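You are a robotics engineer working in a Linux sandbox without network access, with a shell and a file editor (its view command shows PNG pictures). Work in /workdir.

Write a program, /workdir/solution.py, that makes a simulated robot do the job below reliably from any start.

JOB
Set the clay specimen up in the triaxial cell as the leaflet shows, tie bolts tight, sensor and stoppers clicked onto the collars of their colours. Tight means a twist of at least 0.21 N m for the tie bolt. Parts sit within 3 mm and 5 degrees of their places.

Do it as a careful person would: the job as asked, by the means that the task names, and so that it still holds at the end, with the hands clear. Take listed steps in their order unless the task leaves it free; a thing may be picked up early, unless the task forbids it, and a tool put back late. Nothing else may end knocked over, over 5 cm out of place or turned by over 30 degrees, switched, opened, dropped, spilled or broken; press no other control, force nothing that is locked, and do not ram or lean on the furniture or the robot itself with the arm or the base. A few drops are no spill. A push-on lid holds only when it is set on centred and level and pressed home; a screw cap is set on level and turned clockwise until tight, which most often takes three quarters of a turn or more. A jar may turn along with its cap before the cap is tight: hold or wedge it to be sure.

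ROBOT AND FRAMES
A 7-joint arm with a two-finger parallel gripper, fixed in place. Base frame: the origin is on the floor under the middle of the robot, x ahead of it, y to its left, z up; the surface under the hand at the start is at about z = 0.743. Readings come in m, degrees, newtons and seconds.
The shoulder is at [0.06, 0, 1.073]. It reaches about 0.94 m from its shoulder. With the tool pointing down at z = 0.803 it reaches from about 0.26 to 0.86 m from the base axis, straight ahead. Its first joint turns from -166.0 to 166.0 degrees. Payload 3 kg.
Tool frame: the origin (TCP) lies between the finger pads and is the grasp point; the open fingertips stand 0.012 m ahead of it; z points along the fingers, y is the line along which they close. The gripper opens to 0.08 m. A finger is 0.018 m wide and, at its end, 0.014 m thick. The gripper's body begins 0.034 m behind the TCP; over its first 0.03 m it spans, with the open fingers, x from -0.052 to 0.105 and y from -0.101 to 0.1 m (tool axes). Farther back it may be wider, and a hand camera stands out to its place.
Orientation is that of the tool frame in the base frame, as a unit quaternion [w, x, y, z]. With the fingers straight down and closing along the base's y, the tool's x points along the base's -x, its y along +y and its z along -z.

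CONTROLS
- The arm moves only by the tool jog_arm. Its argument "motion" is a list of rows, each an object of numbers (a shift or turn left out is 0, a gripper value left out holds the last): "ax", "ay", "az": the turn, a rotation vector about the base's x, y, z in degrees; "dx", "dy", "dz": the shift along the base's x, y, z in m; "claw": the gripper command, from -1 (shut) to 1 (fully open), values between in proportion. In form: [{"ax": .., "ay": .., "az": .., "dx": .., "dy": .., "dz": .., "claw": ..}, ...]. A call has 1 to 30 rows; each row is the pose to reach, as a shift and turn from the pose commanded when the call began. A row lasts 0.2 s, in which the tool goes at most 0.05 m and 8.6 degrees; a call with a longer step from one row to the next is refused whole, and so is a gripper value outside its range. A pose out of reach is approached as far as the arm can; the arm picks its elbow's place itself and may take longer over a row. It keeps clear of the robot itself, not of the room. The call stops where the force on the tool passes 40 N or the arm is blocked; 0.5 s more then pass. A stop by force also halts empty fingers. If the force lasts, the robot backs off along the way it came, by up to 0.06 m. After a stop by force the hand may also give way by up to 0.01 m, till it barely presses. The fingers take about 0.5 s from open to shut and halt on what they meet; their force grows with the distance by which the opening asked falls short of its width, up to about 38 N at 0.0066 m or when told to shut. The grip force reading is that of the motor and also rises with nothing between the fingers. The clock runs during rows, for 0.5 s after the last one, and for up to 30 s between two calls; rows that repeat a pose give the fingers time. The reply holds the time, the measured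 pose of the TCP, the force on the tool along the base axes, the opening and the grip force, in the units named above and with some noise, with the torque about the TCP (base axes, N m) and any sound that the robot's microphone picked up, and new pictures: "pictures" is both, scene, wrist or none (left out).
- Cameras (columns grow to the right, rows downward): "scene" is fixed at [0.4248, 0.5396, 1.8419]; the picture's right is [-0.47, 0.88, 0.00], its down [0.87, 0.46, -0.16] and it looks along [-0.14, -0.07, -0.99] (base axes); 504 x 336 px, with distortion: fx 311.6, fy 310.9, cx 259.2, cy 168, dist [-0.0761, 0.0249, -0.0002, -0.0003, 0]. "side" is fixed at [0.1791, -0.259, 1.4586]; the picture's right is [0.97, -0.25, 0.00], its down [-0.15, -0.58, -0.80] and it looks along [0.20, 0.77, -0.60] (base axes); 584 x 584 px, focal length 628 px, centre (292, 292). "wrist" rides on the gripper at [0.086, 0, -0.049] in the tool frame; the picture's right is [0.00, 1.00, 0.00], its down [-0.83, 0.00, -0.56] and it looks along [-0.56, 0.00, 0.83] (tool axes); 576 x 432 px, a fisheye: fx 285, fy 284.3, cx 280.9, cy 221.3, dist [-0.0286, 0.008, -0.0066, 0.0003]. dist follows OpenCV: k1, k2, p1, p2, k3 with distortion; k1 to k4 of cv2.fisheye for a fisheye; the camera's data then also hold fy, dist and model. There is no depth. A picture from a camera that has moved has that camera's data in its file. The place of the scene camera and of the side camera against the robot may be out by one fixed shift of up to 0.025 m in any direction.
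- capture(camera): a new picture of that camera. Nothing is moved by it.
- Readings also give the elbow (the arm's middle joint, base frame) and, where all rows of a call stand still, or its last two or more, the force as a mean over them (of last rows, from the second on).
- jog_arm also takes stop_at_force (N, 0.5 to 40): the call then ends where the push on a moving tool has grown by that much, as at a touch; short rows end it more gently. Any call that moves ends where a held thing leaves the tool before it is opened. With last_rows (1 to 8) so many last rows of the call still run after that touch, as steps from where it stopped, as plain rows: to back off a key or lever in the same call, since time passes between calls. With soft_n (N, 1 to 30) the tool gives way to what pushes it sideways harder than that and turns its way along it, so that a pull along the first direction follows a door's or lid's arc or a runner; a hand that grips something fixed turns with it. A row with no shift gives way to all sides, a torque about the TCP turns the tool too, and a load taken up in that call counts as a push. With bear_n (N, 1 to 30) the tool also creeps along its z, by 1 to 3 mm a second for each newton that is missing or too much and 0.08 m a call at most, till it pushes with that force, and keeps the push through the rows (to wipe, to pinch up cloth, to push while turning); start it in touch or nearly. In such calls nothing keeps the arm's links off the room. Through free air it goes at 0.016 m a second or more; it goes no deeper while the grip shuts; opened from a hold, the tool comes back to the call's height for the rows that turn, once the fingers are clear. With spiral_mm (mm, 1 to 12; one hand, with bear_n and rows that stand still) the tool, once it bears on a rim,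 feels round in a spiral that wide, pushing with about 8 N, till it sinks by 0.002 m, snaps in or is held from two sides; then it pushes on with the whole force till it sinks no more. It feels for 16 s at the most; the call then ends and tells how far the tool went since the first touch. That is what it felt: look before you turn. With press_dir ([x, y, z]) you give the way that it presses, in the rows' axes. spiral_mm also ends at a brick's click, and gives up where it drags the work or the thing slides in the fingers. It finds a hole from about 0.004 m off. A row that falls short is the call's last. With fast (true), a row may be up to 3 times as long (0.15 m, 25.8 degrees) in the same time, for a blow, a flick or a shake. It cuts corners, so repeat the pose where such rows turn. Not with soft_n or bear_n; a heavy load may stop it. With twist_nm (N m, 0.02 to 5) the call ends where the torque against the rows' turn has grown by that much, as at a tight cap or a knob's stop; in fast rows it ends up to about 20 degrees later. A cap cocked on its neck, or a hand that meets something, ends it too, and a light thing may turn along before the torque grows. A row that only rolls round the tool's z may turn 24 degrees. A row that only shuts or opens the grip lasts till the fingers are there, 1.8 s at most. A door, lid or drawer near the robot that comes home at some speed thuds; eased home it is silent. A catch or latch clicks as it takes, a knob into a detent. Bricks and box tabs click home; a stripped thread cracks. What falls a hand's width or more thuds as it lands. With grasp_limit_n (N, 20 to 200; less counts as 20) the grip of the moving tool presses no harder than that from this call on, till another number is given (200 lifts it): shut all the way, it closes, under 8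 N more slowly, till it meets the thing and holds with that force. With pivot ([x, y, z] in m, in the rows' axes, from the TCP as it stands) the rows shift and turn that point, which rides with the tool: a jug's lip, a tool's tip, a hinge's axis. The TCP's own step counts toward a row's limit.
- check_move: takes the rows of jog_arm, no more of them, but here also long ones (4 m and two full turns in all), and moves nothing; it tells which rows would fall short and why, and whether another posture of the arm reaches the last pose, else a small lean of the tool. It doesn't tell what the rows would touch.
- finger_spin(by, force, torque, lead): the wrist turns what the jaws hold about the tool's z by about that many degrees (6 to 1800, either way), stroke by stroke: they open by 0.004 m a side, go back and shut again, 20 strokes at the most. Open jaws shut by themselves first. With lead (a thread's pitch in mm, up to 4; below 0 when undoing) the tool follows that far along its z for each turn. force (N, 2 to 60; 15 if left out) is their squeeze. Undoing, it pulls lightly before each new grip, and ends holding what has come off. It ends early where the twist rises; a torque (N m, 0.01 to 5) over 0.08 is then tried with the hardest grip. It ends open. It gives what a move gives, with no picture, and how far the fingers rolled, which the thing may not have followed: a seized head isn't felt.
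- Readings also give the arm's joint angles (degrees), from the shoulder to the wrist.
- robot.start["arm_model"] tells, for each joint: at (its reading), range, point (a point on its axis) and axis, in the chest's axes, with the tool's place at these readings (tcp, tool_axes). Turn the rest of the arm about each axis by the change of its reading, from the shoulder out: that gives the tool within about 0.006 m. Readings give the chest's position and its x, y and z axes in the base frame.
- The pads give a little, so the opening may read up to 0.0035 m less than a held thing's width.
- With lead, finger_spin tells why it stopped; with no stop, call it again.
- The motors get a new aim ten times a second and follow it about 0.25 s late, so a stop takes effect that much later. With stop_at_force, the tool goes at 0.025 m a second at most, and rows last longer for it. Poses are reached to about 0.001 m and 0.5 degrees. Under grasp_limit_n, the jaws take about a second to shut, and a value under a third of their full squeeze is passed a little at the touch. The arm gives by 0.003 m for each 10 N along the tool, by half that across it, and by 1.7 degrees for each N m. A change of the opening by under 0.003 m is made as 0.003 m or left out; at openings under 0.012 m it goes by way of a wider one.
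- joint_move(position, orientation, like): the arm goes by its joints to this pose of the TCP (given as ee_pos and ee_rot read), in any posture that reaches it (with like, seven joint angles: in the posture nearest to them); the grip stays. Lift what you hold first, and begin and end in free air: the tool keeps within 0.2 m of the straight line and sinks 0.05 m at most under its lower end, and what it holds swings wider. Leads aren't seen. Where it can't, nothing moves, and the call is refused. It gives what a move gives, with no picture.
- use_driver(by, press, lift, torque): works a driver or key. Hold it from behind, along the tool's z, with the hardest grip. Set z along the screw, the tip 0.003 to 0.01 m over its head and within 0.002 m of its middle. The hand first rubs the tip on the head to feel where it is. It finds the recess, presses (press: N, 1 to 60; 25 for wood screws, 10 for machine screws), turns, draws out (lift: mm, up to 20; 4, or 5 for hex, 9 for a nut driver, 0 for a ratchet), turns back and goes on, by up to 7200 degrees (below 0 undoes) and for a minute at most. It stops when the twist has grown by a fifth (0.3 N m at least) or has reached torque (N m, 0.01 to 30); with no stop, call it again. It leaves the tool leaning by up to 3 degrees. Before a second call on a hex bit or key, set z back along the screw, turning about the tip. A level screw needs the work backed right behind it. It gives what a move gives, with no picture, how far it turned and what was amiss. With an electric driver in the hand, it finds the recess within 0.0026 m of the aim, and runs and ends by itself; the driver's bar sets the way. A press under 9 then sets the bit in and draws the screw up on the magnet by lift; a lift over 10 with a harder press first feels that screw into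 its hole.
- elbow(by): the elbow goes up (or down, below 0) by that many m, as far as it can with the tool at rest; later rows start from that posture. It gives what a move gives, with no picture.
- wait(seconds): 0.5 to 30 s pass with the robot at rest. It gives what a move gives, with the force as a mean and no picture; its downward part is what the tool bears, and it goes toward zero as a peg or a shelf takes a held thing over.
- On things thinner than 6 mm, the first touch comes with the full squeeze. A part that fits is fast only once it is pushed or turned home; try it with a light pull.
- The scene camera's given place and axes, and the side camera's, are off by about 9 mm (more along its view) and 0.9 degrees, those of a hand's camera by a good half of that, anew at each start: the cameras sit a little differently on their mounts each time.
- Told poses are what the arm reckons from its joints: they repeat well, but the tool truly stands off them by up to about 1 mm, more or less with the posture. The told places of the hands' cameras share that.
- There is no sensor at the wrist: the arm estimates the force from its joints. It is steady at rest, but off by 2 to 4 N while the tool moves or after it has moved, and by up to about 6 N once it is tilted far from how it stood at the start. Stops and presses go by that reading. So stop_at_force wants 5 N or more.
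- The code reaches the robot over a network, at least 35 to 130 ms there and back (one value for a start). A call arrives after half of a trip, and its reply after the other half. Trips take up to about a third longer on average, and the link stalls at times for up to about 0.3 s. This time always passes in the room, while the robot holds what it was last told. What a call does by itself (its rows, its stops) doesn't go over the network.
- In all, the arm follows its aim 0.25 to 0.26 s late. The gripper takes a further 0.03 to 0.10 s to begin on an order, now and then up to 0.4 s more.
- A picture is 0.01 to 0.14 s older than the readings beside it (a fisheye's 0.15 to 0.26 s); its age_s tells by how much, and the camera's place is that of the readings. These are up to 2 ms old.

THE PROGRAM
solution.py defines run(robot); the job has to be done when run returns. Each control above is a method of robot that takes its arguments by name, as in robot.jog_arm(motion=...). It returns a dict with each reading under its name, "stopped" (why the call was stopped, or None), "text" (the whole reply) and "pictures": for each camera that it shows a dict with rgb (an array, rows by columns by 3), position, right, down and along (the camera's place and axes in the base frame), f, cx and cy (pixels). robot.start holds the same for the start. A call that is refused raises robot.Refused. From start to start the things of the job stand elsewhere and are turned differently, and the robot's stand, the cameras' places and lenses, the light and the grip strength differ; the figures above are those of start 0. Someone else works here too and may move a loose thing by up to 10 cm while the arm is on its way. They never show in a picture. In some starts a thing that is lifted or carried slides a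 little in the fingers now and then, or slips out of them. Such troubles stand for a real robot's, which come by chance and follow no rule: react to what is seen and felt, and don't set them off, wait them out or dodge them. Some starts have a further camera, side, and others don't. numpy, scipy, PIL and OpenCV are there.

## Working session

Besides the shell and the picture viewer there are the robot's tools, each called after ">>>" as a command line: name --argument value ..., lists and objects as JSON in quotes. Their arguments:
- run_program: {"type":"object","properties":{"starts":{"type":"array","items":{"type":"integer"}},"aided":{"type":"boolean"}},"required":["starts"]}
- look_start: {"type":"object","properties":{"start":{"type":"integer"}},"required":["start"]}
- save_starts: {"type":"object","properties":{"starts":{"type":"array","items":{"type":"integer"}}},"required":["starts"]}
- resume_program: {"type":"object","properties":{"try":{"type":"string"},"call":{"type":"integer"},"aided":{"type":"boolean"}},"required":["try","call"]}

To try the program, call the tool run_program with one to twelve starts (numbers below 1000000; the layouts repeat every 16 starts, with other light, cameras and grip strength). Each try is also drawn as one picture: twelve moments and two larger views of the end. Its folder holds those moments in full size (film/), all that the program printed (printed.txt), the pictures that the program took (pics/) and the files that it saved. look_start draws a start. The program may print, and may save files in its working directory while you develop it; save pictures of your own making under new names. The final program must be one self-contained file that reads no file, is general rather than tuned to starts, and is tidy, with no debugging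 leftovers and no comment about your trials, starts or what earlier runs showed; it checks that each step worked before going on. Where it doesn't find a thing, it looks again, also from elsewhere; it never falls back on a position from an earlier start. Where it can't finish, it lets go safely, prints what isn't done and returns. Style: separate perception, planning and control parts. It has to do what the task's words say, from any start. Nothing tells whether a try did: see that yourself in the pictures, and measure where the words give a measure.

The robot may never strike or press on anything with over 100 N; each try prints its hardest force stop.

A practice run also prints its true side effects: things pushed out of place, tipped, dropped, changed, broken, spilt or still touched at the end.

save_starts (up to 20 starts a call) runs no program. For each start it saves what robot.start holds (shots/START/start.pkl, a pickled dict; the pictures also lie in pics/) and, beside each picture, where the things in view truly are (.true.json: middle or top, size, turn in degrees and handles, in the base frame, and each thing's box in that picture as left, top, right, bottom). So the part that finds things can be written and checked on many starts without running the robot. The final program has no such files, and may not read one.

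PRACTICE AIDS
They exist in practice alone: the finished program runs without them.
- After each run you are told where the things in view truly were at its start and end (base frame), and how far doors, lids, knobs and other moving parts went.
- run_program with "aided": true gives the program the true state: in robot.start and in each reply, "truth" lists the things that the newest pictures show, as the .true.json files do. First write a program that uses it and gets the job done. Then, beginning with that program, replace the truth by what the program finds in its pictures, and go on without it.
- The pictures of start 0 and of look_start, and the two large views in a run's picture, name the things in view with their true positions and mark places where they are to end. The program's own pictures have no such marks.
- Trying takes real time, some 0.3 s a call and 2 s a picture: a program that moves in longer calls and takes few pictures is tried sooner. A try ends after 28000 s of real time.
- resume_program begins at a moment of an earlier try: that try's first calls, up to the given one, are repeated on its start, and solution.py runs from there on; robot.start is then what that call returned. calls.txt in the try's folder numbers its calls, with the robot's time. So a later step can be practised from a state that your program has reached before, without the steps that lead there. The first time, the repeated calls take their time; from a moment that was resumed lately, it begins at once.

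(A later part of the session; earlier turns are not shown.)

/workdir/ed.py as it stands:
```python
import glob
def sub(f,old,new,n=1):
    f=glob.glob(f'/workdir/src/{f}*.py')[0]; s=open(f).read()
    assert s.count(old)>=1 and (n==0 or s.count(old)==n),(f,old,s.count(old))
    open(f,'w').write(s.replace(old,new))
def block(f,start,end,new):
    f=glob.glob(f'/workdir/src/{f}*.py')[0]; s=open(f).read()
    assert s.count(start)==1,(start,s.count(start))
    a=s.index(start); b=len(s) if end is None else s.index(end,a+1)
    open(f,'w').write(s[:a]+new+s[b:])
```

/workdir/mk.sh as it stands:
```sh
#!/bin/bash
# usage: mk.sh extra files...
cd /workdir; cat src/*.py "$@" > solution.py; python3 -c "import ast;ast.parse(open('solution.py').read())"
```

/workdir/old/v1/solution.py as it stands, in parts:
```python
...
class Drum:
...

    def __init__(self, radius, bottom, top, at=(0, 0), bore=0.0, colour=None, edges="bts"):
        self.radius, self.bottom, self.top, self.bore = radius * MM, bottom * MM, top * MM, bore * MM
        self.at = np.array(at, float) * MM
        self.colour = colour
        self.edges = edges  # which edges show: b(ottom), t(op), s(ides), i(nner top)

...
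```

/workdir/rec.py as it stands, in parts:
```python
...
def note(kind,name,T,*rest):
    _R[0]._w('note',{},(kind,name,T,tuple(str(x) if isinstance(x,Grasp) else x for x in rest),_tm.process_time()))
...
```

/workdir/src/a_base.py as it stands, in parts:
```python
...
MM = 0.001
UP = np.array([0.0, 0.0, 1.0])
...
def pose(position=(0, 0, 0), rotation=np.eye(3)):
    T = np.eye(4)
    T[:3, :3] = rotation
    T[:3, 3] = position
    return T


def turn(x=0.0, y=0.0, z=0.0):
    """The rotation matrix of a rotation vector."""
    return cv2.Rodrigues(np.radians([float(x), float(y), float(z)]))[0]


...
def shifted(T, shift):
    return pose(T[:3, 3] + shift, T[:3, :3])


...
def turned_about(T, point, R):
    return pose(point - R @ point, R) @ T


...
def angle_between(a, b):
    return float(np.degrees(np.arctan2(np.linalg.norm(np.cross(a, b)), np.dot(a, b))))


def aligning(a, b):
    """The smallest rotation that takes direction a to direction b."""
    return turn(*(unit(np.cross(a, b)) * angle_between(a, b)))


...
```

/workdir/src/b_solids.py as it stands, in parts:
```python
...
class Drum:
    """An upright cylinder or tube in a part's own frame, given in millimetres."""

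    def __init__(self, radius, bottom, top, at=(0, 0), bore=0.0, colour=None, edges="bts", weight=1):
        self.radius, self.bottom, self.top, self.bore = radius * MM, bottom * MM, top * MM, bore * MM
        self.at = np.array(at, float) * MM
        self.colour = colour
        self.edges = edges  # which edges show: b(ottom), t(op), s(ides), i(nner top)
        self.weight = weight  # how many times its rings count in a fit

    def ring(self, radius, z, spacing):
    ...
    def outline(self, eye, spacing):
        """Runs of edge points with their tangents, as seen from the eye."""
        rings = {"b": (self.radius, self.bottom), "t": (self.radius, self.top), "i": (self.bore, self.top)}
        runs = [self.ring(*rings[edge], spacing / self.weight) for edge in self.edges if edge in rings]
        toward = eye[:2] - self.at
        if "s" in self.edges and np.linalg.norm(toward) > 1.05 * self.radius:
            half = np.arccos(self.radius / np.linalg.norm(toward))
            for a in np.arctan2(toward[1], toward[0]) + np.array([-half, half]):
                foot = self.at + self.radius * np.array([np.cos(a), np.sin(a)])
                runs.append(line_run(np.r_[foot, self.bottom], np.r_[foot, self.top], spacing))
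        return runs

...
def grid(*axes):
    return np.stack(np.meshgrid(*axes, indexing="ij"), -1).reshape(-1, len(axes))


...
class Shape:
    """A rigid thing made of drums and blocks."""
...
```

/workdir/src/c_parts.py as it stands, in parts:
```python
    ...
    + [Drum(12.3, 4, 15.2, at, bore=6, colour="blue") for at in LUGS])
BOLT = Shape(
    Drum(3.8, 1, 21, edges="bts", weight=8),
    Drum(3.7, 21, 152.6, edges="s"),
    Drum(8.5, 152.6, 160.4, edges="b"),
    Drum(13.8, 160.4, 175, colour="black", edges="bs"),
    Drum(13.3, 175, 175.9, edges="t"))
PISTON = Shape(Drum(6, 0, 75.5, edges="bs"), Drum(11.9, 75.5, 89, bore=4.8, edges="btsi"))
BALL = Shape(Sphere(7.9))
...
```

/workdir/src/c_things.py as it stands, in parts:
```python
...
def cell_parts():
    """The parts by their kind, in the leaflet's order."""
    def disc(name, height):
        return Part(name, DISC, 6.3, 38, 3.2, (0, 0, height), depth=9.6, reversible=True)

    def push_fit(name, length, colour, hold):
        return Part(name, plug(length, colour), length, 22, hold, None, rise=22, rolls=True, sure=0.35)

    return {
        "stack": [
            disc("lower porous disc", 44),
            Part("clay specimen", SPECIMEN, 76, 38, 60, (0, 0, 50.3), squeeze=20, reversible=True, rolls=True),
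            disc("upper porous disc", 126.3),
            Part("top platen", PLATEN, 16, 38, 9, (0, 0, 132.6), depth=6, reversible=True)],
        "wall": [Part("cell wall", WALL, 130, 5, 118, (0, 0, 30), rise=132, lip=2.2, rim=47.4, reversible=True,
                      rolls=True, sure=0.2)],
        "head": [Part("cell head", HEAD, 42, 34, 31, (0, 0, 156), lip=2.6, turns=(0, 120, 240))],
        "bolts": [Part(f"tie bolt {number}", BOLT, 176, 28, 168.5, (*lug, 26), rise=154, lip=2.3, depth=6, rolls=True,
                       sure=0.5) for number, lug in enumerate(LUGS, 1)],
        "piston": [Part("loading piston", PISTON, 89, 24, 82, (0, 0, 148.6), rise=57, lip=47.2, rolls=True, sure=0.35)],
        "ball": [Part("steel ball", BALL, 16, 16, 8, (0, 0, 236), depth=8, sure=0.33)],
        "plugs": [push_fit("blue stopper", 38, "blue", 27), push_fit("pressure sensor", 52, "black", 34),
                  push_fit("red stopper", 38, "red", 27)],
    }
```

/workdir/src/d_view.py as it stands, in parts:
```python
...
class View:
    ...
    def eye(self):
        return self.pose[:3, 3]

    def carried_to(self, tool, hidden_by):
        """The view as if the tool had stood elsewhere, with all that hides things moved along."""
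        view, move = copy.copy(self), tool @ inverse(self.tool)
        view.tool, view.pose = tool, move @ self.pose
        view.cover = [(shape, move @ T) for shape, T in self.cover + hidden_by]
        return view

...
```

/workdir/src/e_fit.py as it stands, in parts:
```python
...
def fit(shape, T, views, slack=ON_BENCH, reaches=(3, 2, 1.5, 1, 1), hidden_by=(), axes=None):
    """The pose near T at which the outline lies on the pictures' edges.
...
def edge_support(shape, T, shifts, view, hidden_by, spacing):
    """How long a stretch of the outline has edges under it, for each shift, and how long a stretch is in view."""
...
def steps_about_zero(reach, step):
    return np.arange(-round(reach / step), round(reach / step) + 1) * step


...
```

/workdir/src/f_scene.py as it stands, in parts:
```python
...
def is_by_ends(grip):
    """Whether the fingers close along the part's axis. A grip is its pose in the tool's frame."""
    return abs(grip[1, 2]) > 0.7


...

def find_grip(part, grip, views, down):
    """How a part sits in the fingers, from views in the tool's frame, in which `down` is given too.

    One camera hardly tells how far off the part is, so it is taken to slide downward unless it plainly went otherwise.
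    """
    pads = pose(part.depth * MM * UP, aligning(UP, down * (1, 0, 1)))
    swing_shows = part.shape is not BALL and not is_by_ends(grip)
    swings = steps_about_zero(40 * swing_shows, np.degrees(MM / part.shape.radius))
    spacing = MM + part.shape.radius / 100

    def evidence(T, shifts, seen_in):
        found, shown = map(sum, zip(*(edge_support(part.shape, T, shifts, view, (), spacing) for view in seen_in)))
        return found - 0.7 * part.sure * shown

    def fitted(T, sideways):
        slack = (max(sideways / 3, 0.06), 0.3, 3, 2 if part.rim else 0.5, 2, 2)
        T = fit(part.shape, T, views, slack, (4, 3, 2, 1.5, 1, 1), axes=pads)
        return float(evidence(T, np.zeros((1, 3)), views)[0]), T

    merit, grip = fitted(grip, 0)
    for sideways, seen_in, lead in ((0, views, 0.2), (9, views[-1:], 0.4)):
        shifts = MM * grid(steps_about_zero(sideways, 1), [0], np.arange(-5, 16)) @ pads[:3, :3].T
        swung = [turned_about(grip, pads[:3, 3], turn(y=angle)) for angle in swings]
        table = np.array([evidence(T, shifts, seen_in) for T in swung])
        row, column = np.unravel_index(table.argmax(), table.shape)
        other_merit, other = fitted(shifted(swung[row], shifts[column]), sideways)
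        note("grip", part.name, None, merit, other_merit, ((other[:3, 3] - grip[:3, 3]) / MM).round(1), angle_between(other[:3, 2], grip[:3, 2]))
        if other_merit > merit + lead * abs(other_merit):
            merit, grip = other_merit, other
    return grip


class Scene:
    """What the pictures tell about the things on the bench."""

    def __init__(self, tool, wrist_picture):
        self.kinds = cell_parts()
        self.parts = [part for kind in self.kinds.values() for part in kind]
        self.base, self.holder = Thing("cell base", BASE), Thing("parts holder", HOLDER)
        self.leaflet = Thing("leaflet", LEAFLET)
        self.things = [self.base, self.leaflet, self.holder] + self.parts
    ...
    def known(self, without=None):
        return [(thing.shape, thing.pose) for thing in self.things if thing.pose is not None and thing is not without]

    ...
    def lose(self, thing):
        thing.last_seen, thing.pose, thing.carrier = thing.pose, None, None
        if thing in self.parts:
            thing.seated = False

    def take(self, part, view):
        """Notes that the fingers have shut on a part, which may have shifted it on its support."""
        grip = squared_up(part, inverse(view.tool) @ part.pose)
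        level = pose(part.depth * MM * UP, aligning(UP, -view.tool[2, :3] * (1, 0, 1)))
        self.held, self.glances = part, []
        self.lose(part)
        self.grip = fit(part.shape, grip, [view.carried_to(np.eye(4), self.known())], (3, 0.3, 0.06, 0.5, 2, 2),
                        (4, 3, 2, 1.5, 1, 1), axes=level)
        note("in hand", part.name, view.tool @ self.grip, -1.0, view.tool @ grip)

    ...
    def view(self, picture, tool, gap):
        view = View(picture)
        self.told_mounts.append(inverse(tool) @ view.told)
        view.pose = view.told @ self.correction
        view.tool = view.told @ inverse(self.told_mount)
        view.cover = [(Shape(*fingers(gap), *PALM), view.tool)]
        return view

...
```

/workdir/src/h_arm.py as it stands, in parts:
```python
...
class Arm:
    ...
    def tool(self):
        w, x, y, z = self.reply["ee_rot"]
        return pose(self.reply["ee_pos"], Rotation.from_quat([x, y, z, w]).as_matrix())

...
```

```bash
cd /workdir && cat src/i_job.py; cat rec.py; cat r.sh
```

```text
# ======================================================================================
# The job
# ======================================================================================

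# Where the survey looks, in the cell base's frame: x, y, and the hand's yaw and pitch.
SURVEY = [(0, -0.03, 90, -22), (0, -0.05, 190, -3), (-0.2, -0.05, 160, -5), (-0.4, -0.03, 90, -15),
          (-0.2, -0.03, 90, -15), (0.2, -0.03, 90, -15), (0.4, -0.03, 90, -15), (0.15, -0.05, 20, -5)]
# Where a part is tried after it has landed on an edge: millimetres, and the angle to the camera's line of sight.
SIDESTEPS = [(far, angle + back) for far, angle in ((0, 0), (1.7, 0), (3.4, 0), (1.7, 60), (1.7, 120),
                                                    (3, 30), (3, 90), (3, 150)) for back in (0, 180)]
TORQUES = (0.25, 0.38)  # N m: the tie bolts are drawn up in two rounds
TOUCH = 7  # N
FIRM_PUSH = 32  # N
MOST_TRIES = 8


class Job:
    """The leaflet's steps, each checked before the next."""

    def __init__(self, robot):
        self.arm = Arm(robot)
        self.scene = Scene(self.arm.tool, robot.start["pictures"]["wrist"])
        self.planner = Planner(robot.start, self.scene)
        self.torques = dict.fromkeys(self.scene.kinds["bolts"], 0.0)
        self.in_doubt = False  # whether something has happened that may have upset the cell

    # ---- moving

    def room(self, gap=None):
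        return self.planner.room(gap or self.arm.gap, self.scene.held, self.scene.grip)

    def check(self, arrived=True):
        """Makes sure that the last move ran through, and that the load is still there."""
        scene, part = self.scene, self.scene.held
        if part and not self.arm.holds(span(part, scene.grip)):
            scene.release(self.arm.tool @ scene.grip)
            scene.lose(part)
            raise Failure(f"the {part.name} slipped out of the fingers")
        if not arrived:
            raise Failure(f"the arm was stopped: {self.arm.stopped}")

    def back_off(self):
        """Takes the hand into free air."""
        start = self.arm.stance
        end = self.planner.way_out(start, self.room())
        if end is not start:
            self.check(self.arm.line(end.tool if end else raised(start.tool, 0.06), 0.06))

    def swing(self, joints):
        """Goes to a posture by the joints or, where the robot refuses that, feels its way along the same path."""
        start, tool_pose = self.arm.stance.joints, self.planner.arm.tool_pose
        try:
            return self.arm.swing(tool_pose(joints), joints)
        except Failure:
            path = np.linspace(start, joints, int(np.abs(joints - start).max() / 10) + 2)[1:]
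            return all(self.arm.line(tool_pose(posture), stop_at_force=10) for posture in path)

    def travel(self, stance, gap=None):
        """Goes to the stance, or to where the straight way to it begins."""
        self.back_off()
        if gap is not None and abs(gap - self.arm.gap) > 2 * MM:
            self.arm.set_gap(gap)
            self.back_off()
        room = self.room()
        end = self.planner.way_out(stance, room)
        if end is None:
            raise Failure("the hand has no way in")
        for joints in self.planner.route(self.arm.stance, end, room):
            self.check(self.swing(joints))

    # ---- looking

    def view(self):
        return self.scene.view(self.arm.picture(), self.arm.tool, self.arm.gap)

    def look(self):
        view = self.view()
        self.check()
        if self.scene.held:
            self.scene.measure_grip(view)
        return view

    def look_at(self, point, yaws, pitch, away, hidden_by=()):
        """Views of the point with the hand turned to each of the yaws, as far as the arm can."""
        gap, views = None if self.scene.held else WIDE_OPEN, []
        for yaw in yaws:
            stance = self.planner.viewpoint(point, yaw, pitch, away, self.room(gap), hidden_by)
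            if stance:
                self.travel(stance, gap)
                views.append(self.look())
        return views

    def give_up_on(self, things):
        """Backs off from things that are not where they were taken to be."""
        self.back_off()
        for thing in things:
            self.scene.lose(thing)
        raise Failure(f"the {things[0].name} had left its place")

    def watch(self, views):
        """Makes sure that nothing in view has been moved."""
        for view in views:
            gone = self.scene.missing(view)
            if gone:
                self.give_up_on(gone)

    def sight_base(self):
        """The base's rough pose from the fixed camera, with the arm turned aside if it is in the way."""
        found, joints = [], self.arm.stance.joints
        for swing in (0, -35, 35):
            if swing:
                aside = joints + swing * np.eye(7)[0]
                self.travel(Stance(self.planner.arm.tool_pose(aside), aside))
            found.append(find_base(View(self.arm.picture("scene")), self.scene.bench))
            if found[-1][0] > self.scene.base.sure:
                break
        return at_height(max(found, key=lambda result: result[0])[1], self.scene.bench)

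    def survey(self):
        """Views of the whole bench, from which the large things on it are found."""
        scene, views = self.scene, []
        base = scene.base.last_seen if scene.base.pose is None else scene.base.pose
        rough = self.sight_base() if base is None else base
        for x, y, yaw, pitch in SURVEY:
            views += self.look_at(apply(rough, (x, y, 0)), [heading(rough[:3, 0]) + yaw], pitch, 0.42)
        if views and base is None:
            scene.calibrate(views)
        if views and scene.base.pose is not None:
            scene.find_furnishings(views)
        if scene.lost and not (views and scene.lost[0] in scene.parts):
            raise Failure(f"the {scene.lost[0].name} was not found")
        return views

    def look_closer(self, radius):
        """Looks for each lost thing round its last place; gives the views."""
        scene, views = self.scene, []
        for thing in scene.lost:
            if thing.last_seen is not None:
                point = at_height(thing.last_seen, scene.bench + 0.02)[:3, 3]
                near = [view for view in best_views(views, point, 4) if view.pixel_size(point) < 1.2 * MM]
                if len(near) < 3:
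                    near = self.look_at(point, self.planner.arm.bearing(point) + np.array([70, 0, -70]), -5, 0.25)
                    views += near
                if near and (thing not in scene.parts or scene.lost[0] in scene.parts):
                    scene.search(thing, near, radius)
        return views

    def find_lost(self):
        """Looks for what is lost, near by at first and then everywhere."""
        scene, views = self.scene, self.look_closer(0.2)
        if scene.lost:
            views += self.survey()
        for _ in range(2):
            scene.guess(views)
            views += self.look_closer(0.04)
        if scene.lost:
            raise Failure(f"the {scene.lost[0].name} was not found")

    def look_at_base(self, point, turns, away, hidden_by=()):
        return self.look_at(point, heading(self.scene.base.pose[:3, 1]) + np.array(turns), 0, away, hidden_by)

    def study_base(self):
        """Measures the base from near by, and reads its collars."""
        point = apply(self.scene.base.pose, (0, -0.01, 0.03))
        views = self.look_at_base(point, (0, 100), 0.38) + self.look_at_base(point, (60, 0, -60), 0.2)
        self.watch(views)
        if not self.scene.calibrate(views):
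            raise Failure("the cell base could not be measured")
        self.scene.read_collars(views)

    def inspect(self, part):
        """Looks from two sides whether a part sits on its seat."""
        views = self.look_at_base(held_point(part, part.pose), (-45, 45), 0.18)
        self.scene.follow_base(views, 0.5 * MM)
        self.scene.check_seat(part, views)
        return part.seated

    def check_cell(self):
        """Inspects the parts that rest loosely on the cell, from the top down to one that still sits right."""
        if self.scene.held:
            self.put_down()
        for part in reversed(self.scene.before(self.scene.kinds["plugs"][0])):
            if part.seated and (part.shape is BOLT or self.inspect(part)):
                break
        self.in_doubt = False

    # ---- handling

    def reach_for(self, part, grasp, views):
        """Brings the open fingers round a part, measuring it on the way."""
        for reach in (6 * MM, 2 * MM):
            views = views + [self.look()]
            if not self.scene.confirm(part, views, views[-1:], reach):
                self.give_up_on([part])
            self.watch(views[-1:])
            self.check(self.arm.line(self.planner.grasp_pose(part, grasp), stop_at_force=10))

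    def pick(self, part, stance, grasp, views):
        note("pick", part.name, None, grasp, stance.joints.round())
        width, lift = span(part, inverse(stance.tool) @ part.pose), self.scene.lift(part, part.carrier)
        self.travel(stance, width + PLAY)
        self.reach_for(part, grasp, views)
        self.arm.shut(part.squeeze)
        note("gap", part.name, None, self.arm.gap, self.arm.reply["gripper_force"])
        if not self.arm.holds(width):
            self.arm.set_gap(width + PLAY)
            self.give_up_on([part])
        self.scene.take(part, self.view())
        self.check(self.arm.line(raised(self.arm.tool, lift), 0.04))

    def fetch(self, due):
        """Takes the part that is due, or one that has to make room, after a look at all round it."""
        part, stance, grasp = self.planner.next_pick(due)
        point, others = held_point(part, part.pose), self.scene.known(part)
        self.watch(self.look_at(point, [grasp.yaw], 0, 0.26, others))
        sides = (-90, 90) if part.shape is BALL else ()  # it is too small for its size to tell how far off it is
        self.pick(part, stance, grasp, self.look_at(point, grasp.yaw + np.array(sides), 0, 0.14, others))

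    def let_go(self, place, carrier=None):
        self.arm.set_gap(span(self.scene.held, self.scene.grip) + PLAY)
        self.scene.release(place, carrier)

    def aim(self, place, view=None):
        """The tool's pose that brings the held part to a place, by a fresh look at it."""
        view = view or self.look()
        return place @ inverse(view.tool @ self.scene.grip) @ self.arm.tool

    def hover(self, stance, place, rise):
        """Brings the held part over its place; tells whether it still sits in the fingers as was planned."""
        planned = raised(stance.tool, rise)
        self.travel(Stance(planned, self.planner.arm.follow(planned, stance.joints)))
        for height in (rise + 3 * MM, rise - 3 * MM):
            view = self.look()
            self.watch([view])
            goal = self.aim(raised(place, height), view)
            if flat_distance(goal, planned) > 9 * MM or angle_between(goal[:3, 2], planned[:3, 2]) > 5:
                note("slid", self.scene.held.name, None, flat_distance(goal, planned), angle_between(goal[:3, 2], planned[:3, 2]))
                return False
            self.check(self.arm.line(goal, 0.05))
        return True

    def lower(self, place, lip):
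        """Lowers the held part till it touches down; gives the tool's pose for its place."""
        part, arm = self.scene.held, self.arm
        goal = self.aim(place)
        for far, angle in SIDESTEPS:
            sidestep = far * MM * direction(heading(goal[:3, 1]) + 90 + angle)
            if part.shape is BOLT:  # its head is where it should be, so its tip is what has to move
                trial = turned_about(goal, held_point(part, place), aligning(UP, part.hold * MM * UP - sidestep))
            else:
                trial = shifted(goal, sidestep)
            arm.line(at_height(trial, arm.tool[2, 3]))
            arm.line(raised(trial, -MM), 0.02 if part.rise > 60 else 0.008, stop_at_force=TOUCH)
            self.check()
            note("down", part.name, None, ((arm.tool[:3, 3] - trial[:3, 3]) / MM).round(1), (sidestep / MM).round(1), arm.reply["ft_force"])
            if arm.tool[2, 3] - trial[2, 3] < lip:
                return trial
            self.check(arm.line(raised(arm.tool, 5 * MM), 0.02))
            if not far and part.shape is not BOLT:
                goal = self.aim(place)
        self.check(arm.line(at_height(arm.tool, goal[2, 3] + part.rise * MM), 0.04))
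        raise Failure(f"the {part.name} did not go down")

    def press(self, goal):
        """Pushes the held part on through a tight fit; each push makes up for the arm's give."""
        for _ in range(6):
            if self.arm.tool[2, 3] - goal[2, 3] > 0.4 * MM:
                self.arm.line(at_height(self.arm.tool, goal[2, 3] - 0.5 * MM), 0.012, stop_at_force=FIRM_PUSH)
                note("press", self.scene.held.name, None, ((self.arm.tool[:3, 3] - goal[:3, 3]) / MM).round(1), self.arm.reply["ft_force"])

    def click(self, goal):
        """Pushes the held plug onto its nipple till it is heard to snap on."""
        for _ in range(8):
            if not self.arm.heard_click and self.arm.push < FIRM_PUSH:
                self.arm.line(raised(self.arm.tool, -3 * MM), 0.008, stop_at_force=FIRM_PUSH)
                note("click", self.scene.held.name, None, ((self.arm.tool[:3, 3] - goal[:3, 3]) / MM).round(1), self.arm.reply["ft_force"], self.arm.reply.get("heard"))
        if not self.arm.heard_click:
            self.check(self.arm.line(at_height(self.arm.tool, goal[2, 3] + self.arm.give + self.scene.held.rise * MM)))
            raise Failure(f"the {self.scene.held.name} did not click on")
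        self.arm.line(raised(self.arm.tool, self.arm.give))

    def put_down(self):
        """Puts the held part back in the holder, or on a free spot of the bench."""
        scene, part = self.scene, self.scene.held
        for _ in range(3):
            nesting = self.planner.nesting(part, scene.grip)
            plan, carrier = (nesting, scene.holder) if nesting else (self.planner.parking(part, scene.grip), None)
            note("park", part.name, None, plan and plan[1][:3, 3].round(3), plan and plan[0].joints.round())
            if plan and self.hover(*plan, scene.lift(part, carrier)):
                self.lower(plan[1], 5 * MM)
                return self.let_go(plan[1], carrier)
        raise Failure(f"there is no place to put the {part.name} down")

    # ---- the steps

    def set_in(self, part):
        """Brings a part to its seat, or first to a place where it is better to take."""
        if self.scene.held is None:
            self.fetch(part)
        self.look()
        plan = self.scene.held is part and self.planner.seating(part, self.scene.grip)
        note("set", part.name, None, plan and plan[0].joints.round())
        if not plan:
            self.put_down()
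        elif self.hover(*plan, part.rise * MM):
            self.seat(part, plan[1])

    def seat(self, part, place):
        goal = self.lower(place, part.lip * MM)
        if part in self.scene.kinds["plugs"]:
            self.click(goal)
        elif part.shape is PISTON:
            self.press(goal)
        self.let_go(place, self.scene.base)
        if not self.inspect(part):
            raise Failure(f"the {part.name} does not sit right")
        self.in_doubt = part is self.scene.parts[-1]

    def tighten(self, bolt, torque):
        """Screws a tie bolt down till it takes the torque."""
        plan = next(self.planner.takings(bolt, [Grasp(yaw) for yaw in range(0, 360, 15)], 0.0), None)
        if plan is None:
            raise Failure(f"the hand has no room at the {bolt.name}")
        self.travel(plan[0], bolt.width * MM + PLAY)
        self.scene.gauge_bolt(bolt, self.look())
        for _ in range(5):
            grasp = Grasp(heading(-self.arm.tool[:3, 0]))
            self.check(self.arm.line(self.planner.grasp_pose(bolt, grasp), stop_at_force=10))
            tight = self.arm.screw(1800, torque)
            self.arm.set_gap(bolt.width * MM + PLAY)
            note("spin", bolt.name, None, tight, torque)
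            if self.scene.gauge_bolt(bolt, self.look()) > THREAD - 1.5 * MM and tight:
                self.torques[bolt] = torque
                return
        raise Failure(f"the {bolt.name} did not come tight")

    def steps_left(self):
        """What remains to be done, in order, as (words, action)."""
        steps = []
        if any(part.seat is None for part in self.scene.parts):
            steps.append(("find the parts", self.study_base))
        if self.in_doubt:
            steps.append(("check the cell", self.check_cell))
        for kind, parts in self.scene.kinds.items():
            steps += [(f"set the {part.name} in", functools.partial(self.set_in, part))
                      for part in parts if not part.seated]
            if kind == "bolts":
                steps += [(f"tighten {bolt.name} to {torque} N m", functools.partial(self.tighten, bolt, torque))
                          for torque in TORQUES for bolt in parts if self.torques[bolt] < torque]
        return steps

    def do(self):
        tries, setbacks = collections.Counter(), collections.Counter()
        while steps := self.steps_left():
            words, action = steps[0]
            if tries[words, len(steps)] == MOST_TRIES:
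                raise Failure(f"{MOST_TRIES} tries to {words} failed")
            self.planner.variety = setbacks[words]
            tries[words, len(steps)] += 1
            note("step", words, None, _dump(self))
            try:
                self.find_lost()
                action()
            except Failure as failure:
                setbacks[words] += 1
                self.in_doubt = True
                print(f"Setback while trying to {words}: {failure}.")
                note("setback", words, None, str(failure))

    def clear_away(self):
        """Leaves the hand empty and well clear of the work."""
        if self.scene.held:
            self.put_down()
        self.back_off()
        if self.scene.base.pose is not None:
            self.look_at_base(self.scene.base.pose[:3, 3], [0], 0.5)


def run(robot):
    job = Job(robot)
    for stage in (job.do, job.clear_away):
        try:
            stage()
        except Failure as failure:
            print(f"Gave up: {failure}.")
    left = [words for words, _ in job.steps_left()]
    print(f"Not done: {'; '.join(left)}." if left else "The cell is set up.")


# ---- development recorder ----
import pickle as _pk, time as _tm, traceback as _tb
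class _Rec:
    def __init__(s,robot):
        s._r=robot; s.Refused=robot.Refused; s.start=robot.start; s._f=open('log.pkl','wb'); s._n=0; s._w('start',{},robot.start)
    def _w(s,name,kw,r):
        if isinstance(r,dict):
            r=dict(r)
            if r.get('pictures'):
                r['pictures']={c:dict(p,rgb=cv2.imencode('.png',p['rgb'],[cv2.IMWRITE_PNG_COMPRESSION,1])[1]) for c,p in r['pictures'].items()}
        _pk.dump((name,kw,r),s._f); s._f.flush()
    def __getattr__(s,name):
        f=getattr(s._r,name)
        def call(**kw):
            try: r=f(**kw)
            except s.Refused as e:
                s._w(name,kw,str(e)); raise
            s._w(name,kw,r); return r
        return call
_R=[None]
def note(kind,name,T,*rest):
    _R[0]._w('note',{},(kind,name,T,tuple(str(x) if isinstance(x,Grasp) else x for x in rest),_tm.process_time()))
_run=run
def run(robot):
    t=_tm.time(); c=_tm.process_time()
    _R[0]=_Rec(robot)
    try: _run(_R[0])
    except Exception as e:
        open('crash.txt','w').write(_tb.format_exc()); print('CRASH',repr(e)[:150],_tb.extract_tb(e.__traceback__)[-1].name)
    finally: print('real',round(_tm.time()-t),'cpu',round(_tm.process_time()-c))
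def _dump(j):
    S=j.scene; l=lambda T:None if T is None else np.asarray(T).tolist()
    return dict(things={t.name:(l(t.pose),getattr(t.carrier,'name',None),l(getattr(t,'seat',None)),l(t.last_seen),getattr(t,'seated',False)) for t in S.things},mount=l(S.told_mount),C=l(S.correction),held=S.held and S.held.name,grip=l(S.grip),
      spots=l(S.spots),torques=list(j.torques.values()),bench=float(S.bench))
def _restore(j,st):
    S=j.scene; N={t.name:t for t in S.things}; a=lambda T:None if T is None else np.array(T)
    for n,(T,c,seat,*more) in st['things'].items():
        N[n].pose=a(T); N[n].carrier=N.get(c)
        if more: N[n].last_seen=a(more[0])
        if isinstance(N[n],Part):
            if more: N[n].seated=more[1]
            if N[n].seat is None: N[n].seat=seat
    S.told_mounts=[a(st['mount'])]*50; S.correction=a(st['C']); S.held=N.get(st['held']); S.grip=a(st['grip'])
    S.spots=[a(x) for x in st.get('spots',[])]; S.bench=st.get('bench') or S.base.pose[2,3]
    j.torques=dict(zip(j.torques,st.get('torques',[0,0,0])))
    return N
if 'STATE' in globals():
    _init=Job.__init__
    def _i(s,robot):
        if not robot.start.get('pictures'): robot.start['pictures']=robot.capture(camera='wrist')['pictures']
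        _init(s,robot); _restore(s,STATE)
    Job.__init__=_i
#!/bin/bash
# r.sh RUN:start from to [filters]
r=$1; a=$2; b=$3; shift 3
python3 /workdir/rep.py $r "$@" | awk -v a=$a -v b=$b '$1>=a && $1<=b' | grep -v 'watch.* 0\.[3-9]' | sed -e 's/ c[0-9]* / /; s/Grasp(//; s/, side=0//; s/, by_ends=False)//; s/porous //; s/  */ /g; s/\[ /[/g; s/\([0-9]\)\.\([] ]\)/\1\2/g' | cut -c1-${W:-160}
```

```bash
cd /workdir; cat /tmp/ld.py; cat /tmp/col.py
```

```text
exec(open('/workdir/replay.py').read())
src=open('/workdir/rec.py').read(); exec(src[src.index('def _dump'):])
def split(LL):
    L=[]; N={}
    for l in LL:
        if l[0]=='note': N.setdefault(len(L)-1,[]).append(l[2])
        else: L.append(l)
    return L,N
MID={'porous disc':3.15,'clay specimen':38,'top platen':8,'cell wall':65,'cell head':21,'tie bolt':88,'loading piston':44.5,'steel ball':8,'blue stopper':19,'red stopper':19,'pressure sensor':26}
def terr(name,T,truth):
    tn=next(k for k in MID if k in name); c=apply(T,[0,0,MID[tn]*MM]); xs=[x for x in truth if x['name']==tn]
    if not xs: return np.full(3,np.nan)
    x=min(xs,key=lambda x:np.linalg.norm(c-x['centre'])); tc=np.array(x['centre'])
    if tn=='cell head': tc=tc-0.0095*direction(x['yaw']+90)
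    return (c-tc)/MM
def session(d,step=-1):
    """job restored at a 'step' note, calls, notes"""
    LL=load(d if '/' in d else 'runs/'+d); L,N=split(LL); j=Job(Fake(LL,0)) if L[0][2].get('pictures') else None
    if j is None:
        LL[0][2]['pictures']=L[1][2]['pictures']; j=Job(Fake(LL,0))
    st=[(c,n) for c,ns in N.items() for n in ns if n[0]=='step']
    c,n=st[step] if step<0 else [x for x in st if x[0]<=step][-1]
    P=_restore(j,n[3][0]); return j,j.scene,P,L,N
def wrist_calls(L): return [c for c,l in enumerate(L) if c and isinstance(l[2],dict) and 'wrist' in (l[2].get('pictures') or {})]
def truepose(x):
    tn=x['name']; R=turn(z=x['yaw'])
    if 45<x['tilt']<135: R=turn(z=x['yaw']+180)@turn(y=90)
    c=np.array(x['centre'])
    if tn=='cell head': c=c-0.0095*direction(x['yaw']+90)
    return pose(c,R)@pose([0,0,-MID[tn]*MM])
def episodes(word,pat='*'):
    for f in sorted(glob.glob('/tmp/C/%s.pkl'%pat)):
        for e in pickle.load(open(f,'rb')):
            picks=[m for _,_,ms in e['calls'] for m in ms if m[0]=='pick']
            if picks and word in picks[0][1]:
                for _,r,_ in e['calls']:
                    for p in (r.get('pictures') or {}).values(): p['rgb']=cv2.imdecode(p['rgb'],1)
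                e['name']=picks[0][1]; yield e
_J=[]
def scene_of(e):
    if not _J: _J.append(session('016_start0',-1)[0] if 0 else Job(type('R',(),{'start':pickle.load(open('/workdir/shots/0/start.pkl','rb'))})()))
    P=_restore(_J[0],e['state']); return _J[0].scene,P
def true_of(name,near,truth):
    tn=next(k for k in MID if k in name); return min([x for x in truth if x['name']==tn],key=lambda x:np.linalg.norm(near-x['centre']),default=None)
# collect bolt/piston views (confirm, take, in hand) with truth into one pickle per run/start
exec(open('/tmp/ld.py').read())
import os
os.makedirs('/tmp/C',exist_ok=True)
for a in sys.argv[1].split(','):
  for d in runs(int(a)):
    j,S,P,L,N=session(d,-1); out=[]
    st=[(c,n) for c,ns in N.items() for n in ns if n[0]=='step']
    for k,(c,n) in enumerate(st):
        if not n[1].startswith('set'): continue
        end=st[k+1][0] if k+1<len(st) else len(L)-1
        calls=[]
        for cc in range(c+1,end+1):
            r=L[cc][2]
            if isinstance(r,dict):
                r=dict(r)
                if r.get('pictures'): r['pictures']={k:dict(p,rgb=cv2.imencode('.png',p['rgb'])[1]) for k,p in r['pictures'].items()}
                calls.append((cc,r,[m for m in N.get(cc,[]) if m[0]!='step']))
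        out.append(dict(d=d[-11:].strip('/'),step=n[1],state=n[3][0],calls=calls))
    pickle.dump(out,open('/tmp/C/%s.pkl'%d.split('/')[-1],'wb'))
```

```bash
cd /workdir && mkdir -p old/v4 && cp src/* old/v4/ && cat > /tmp/e1.py <<'EOF'
import sys; sys.path.insert(0,'/workdir')
from ed import *
block('c_parts','BOLT = Shape(','PISTON =','''BOLT = Shape(
    Drum(3.7, 1, 152.6, edges="s"),
    Drum(8.5, 152.6, 160.3, edges="b"),
    Drum(14, 160.3, 174.6, colour="black", edges="bs"),
    Drum(13.3, 174.6, 175.2, edges="t"))
''')
sub('b_',', edges="bts", weight=1):',', edges="bts"):')
sub('b_','        self.weight = weight  # how many times its rings count in a fit\n','')
sub('b_','spacing / self.weight','spacing')
block('f_','def find_grip(','class Scene','''def find_grip(part, grip, views, down):
    """How a part sits in the fingers, from views in the tool's frame, in which `down` is given too.

    One camera hardly tells how far off the part is, so it is taken to slide downward unless it plainly went otherwise.
    """
    pads = pose(part.depth * MM * UP, aligning(UP, down * (1, 0, 1)))
    step = np.degrees(MM / part.shape.radius)
    swings = steps_about_zero(0 if part.shape is BALL or is_by_ends(grip) else min(25 * step, 40), step)
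    spacing = MM + part.shape.radius / 100

    def evidence(T, shifts, seen_in):
        found, shown = map(sum, zip(*(edge_support(part.shape, T, shifts, view, (), spacing) for view in seen_in)))
        return found - 0.2 * shown, shown

    def fitted(T, sideways, swing):
        slack = (max(sideways / 3, 0.06), 0.3, 3, 2 if part.rim else 0.5, swing, 2)
        T = fit(part.shape, T, views, slack, (6, 4, 3, 2, 1.5, 1, 1), axes=pads)
        return T, *evidence(T, np.zeros((1, 3)), views)

    grip, merit, shown = fitted(grip, 0, 0.03)
    for sideways, seen_in, lead in ((0, views, 0.15), (9, views[-1:], 0.25)):
        shifts = MM * grid(steps_about_zero(sideways, 1), [0], np.arange(-5, 16)) @ pads[:3, :3].T
        swung = [turned_about(grip, pads[:3, 3], turn(y=angle)) for angle in swings]
        table = np.array([evidence(T, shifts, seen_in)[0] for T in swung])
        row, column = np.unravel_index(table.argmax(), table.shape)
        other, other_merit, _ = fitted(shifted(swung[row], shifts[column]), sideways, 2)
        note("grip", part.name, None, float(merit[0]), float(other_merit[0]), shown, ((other[:3, 3] - grip[:3, 3]) / MM).round(1), angle_between(other[:3, 2], grip[:3, 2]))
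        if other_merit > merit + lead * shown:
            grip, merit = other, other_merit
    return grip


''')
block('f_','        level = pose(part.depth','        note("in hand", part.name, view.tool @ self.grip, -1','''        foot = pose(grip[:3, 3], aligning(UP, -view.tool[2, :3] * (1, 0, 1)))
        shift, lean = (0.06, 2) if part.shape is BOLT and part.carrier else (3, 0.03)
        self.held, self.glances = part, []
        self.lose(part)
        self.grip = fit(part.shape, grip, [view.carried_to(np.eye(4), self.known())],
                        (shift, 0.3, 0.06, 0.03, lean, 2), (4, 3, 2, 1.5, 1, 1), axes=foot)
''')
sub('i_','''sides = (-90, 90) if part.shape is BALL else ()  # it is too small for its size to tell how far off it is''',
 '''sides = (-90, 90) if part.shape in (BOLT, PISTON, BALL) else ()  # too slim for one view to tell their distance''')
sub('c_things','sure=0.5) for number','sure=0.38) for number')
EOF
python3 /tmp/e1.py && ./mk.sh rec.py && python3 /tmp/lint.py; cat inh.py; ls /tmp/C; cat replay.py | head -40
```

```text
undefined STATE 2171
# in-hand error (tool frame, at the part's foot & middle) at the first 'down' of each setting
exec(open('/tmp/ld.py').read())
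import collections
R=collections.defaultdict(list)
for a in sys.argv[1].split(','):
  for d in runs(int(a)):
    L,N=split(load(d)); last=None; seq=None
    for c in sorted(N):
        for n in N[c]:
            if n[0]=='set': seq=[]
            if n[0]=='park': seq=None
            if n[0]=='in hand': last=(c,n)
            if n[0]=='down' and seq is not None:
                if not seq:
                    cc,m=last; r=L[cc][2]
                    if not r.get('truth'): continue
                    q=r['ee_rot']; Rt=Rotation.from_quat(q[1:]+q[:1]).as_matrix()
                    h=heading(np.cross(Rt[:,1],UP)); e=turn(z=-h)@terr(m[1],m[2],r['truth'])
                    R[next(k for k in MID if k in m[1])].append((d.split('start')[1],e,seq))
                seq.append(n[3][0][2])
for k,v in R.items():
    print(k,' | '.join('%s: %.1f %.1f %.1f n%d z%.1f'%(s,*e,len(q),q[-1]) for s,e,q in v))
020_start1.pkl
020_start2.pkl
020_start6.pkl
020_start9.pkl
021_start0.pkl
021_start2.pkl
021_start3.pkl
021_start4.pkl
021_start5.pkl
021_start6.pkl
021_start7.pkl
021_start9.pkl
# exec this; replay(dir, upto) -> job ; VIEWS = [(call, view)], NOTES
import sys; sys.path.insert(0,'/workdir')
from dv import *
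import time,traceback
exec(compile(''.join(open(f).read() for f in sorted(glob.glob('/workdir/src/*.py'))),'/workdir/solution.py','exec'))
np.set_printoptions(suppress=True,linewidth=200,precision=3)
class End(BaseException): pass
class Fake:
    class Refused(Exception): pass
    def __init__(s,L,upto): s.L=[l for l in L if l[0]!='note']; s.start=s.L[0][2]; s.n=0; s.upto=upto
    def __getattr__(s,name):
        def call(**kw):
            if s.n+1>=len(s.L) or s.n>=s.upto: raise End
            if s.L[s.n+1][0]!=name or ('pictures' in kw)!=('pictures' in s.L[s.n+1][1]): print('diverged at',s.n+1); raise End
            s.n+=1; r=s.L[s.n][2]
            if isinstance(r,str): raise s.Refused(r)
            return r
        return call
NOTES=[]; VIEWS=[]
def note(*a): NOTES.append(a)
def mkview(scene,r):
    q=r['ee_rot']; v=scene.view(r['pictures']['wrist'],pose(r['ee_pos'],Rotation.from_quat(q[1:]+q[:1]).as_matrix()),r['finger_gap']); v.raw=r['pictures']['wrist']['rgb']; v.truth=r.get('truth'); return v
def replay(d,upto=10**9):
    f=Fake(load(d),upto); job=Job(f); look=job.look; VIEWS.clear(); NOTES.clear()
    def l():
        v=look(); v.raw=job.arm.reply['pictures']['wrist']['rgb']; v.call=f.n; VIEWS.append(v); return v
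    job.look=l
    try: job.do()
    except End: pass
    except Exception: traceback.print_exc()
    return job
def crop(v,P,items,scale=4,half=(35,30),hidden=()):
    u=v.project(np.asarray(P)).astype(int); u=np.clip(u,0,[575,431])
    im=draw(v,v.raw,items,scale=scale,box='all',hidden=hidden)[::-1,::-1]; w,h=half[0]*scale,half[1]*scale
    return np.pad(im,((h,h),(w,w),(0,0)))[u[1]*scale:u[1]*scale+2*h,u[0]*scale:u[0]*scale+2*w][::-1,::-1]
```

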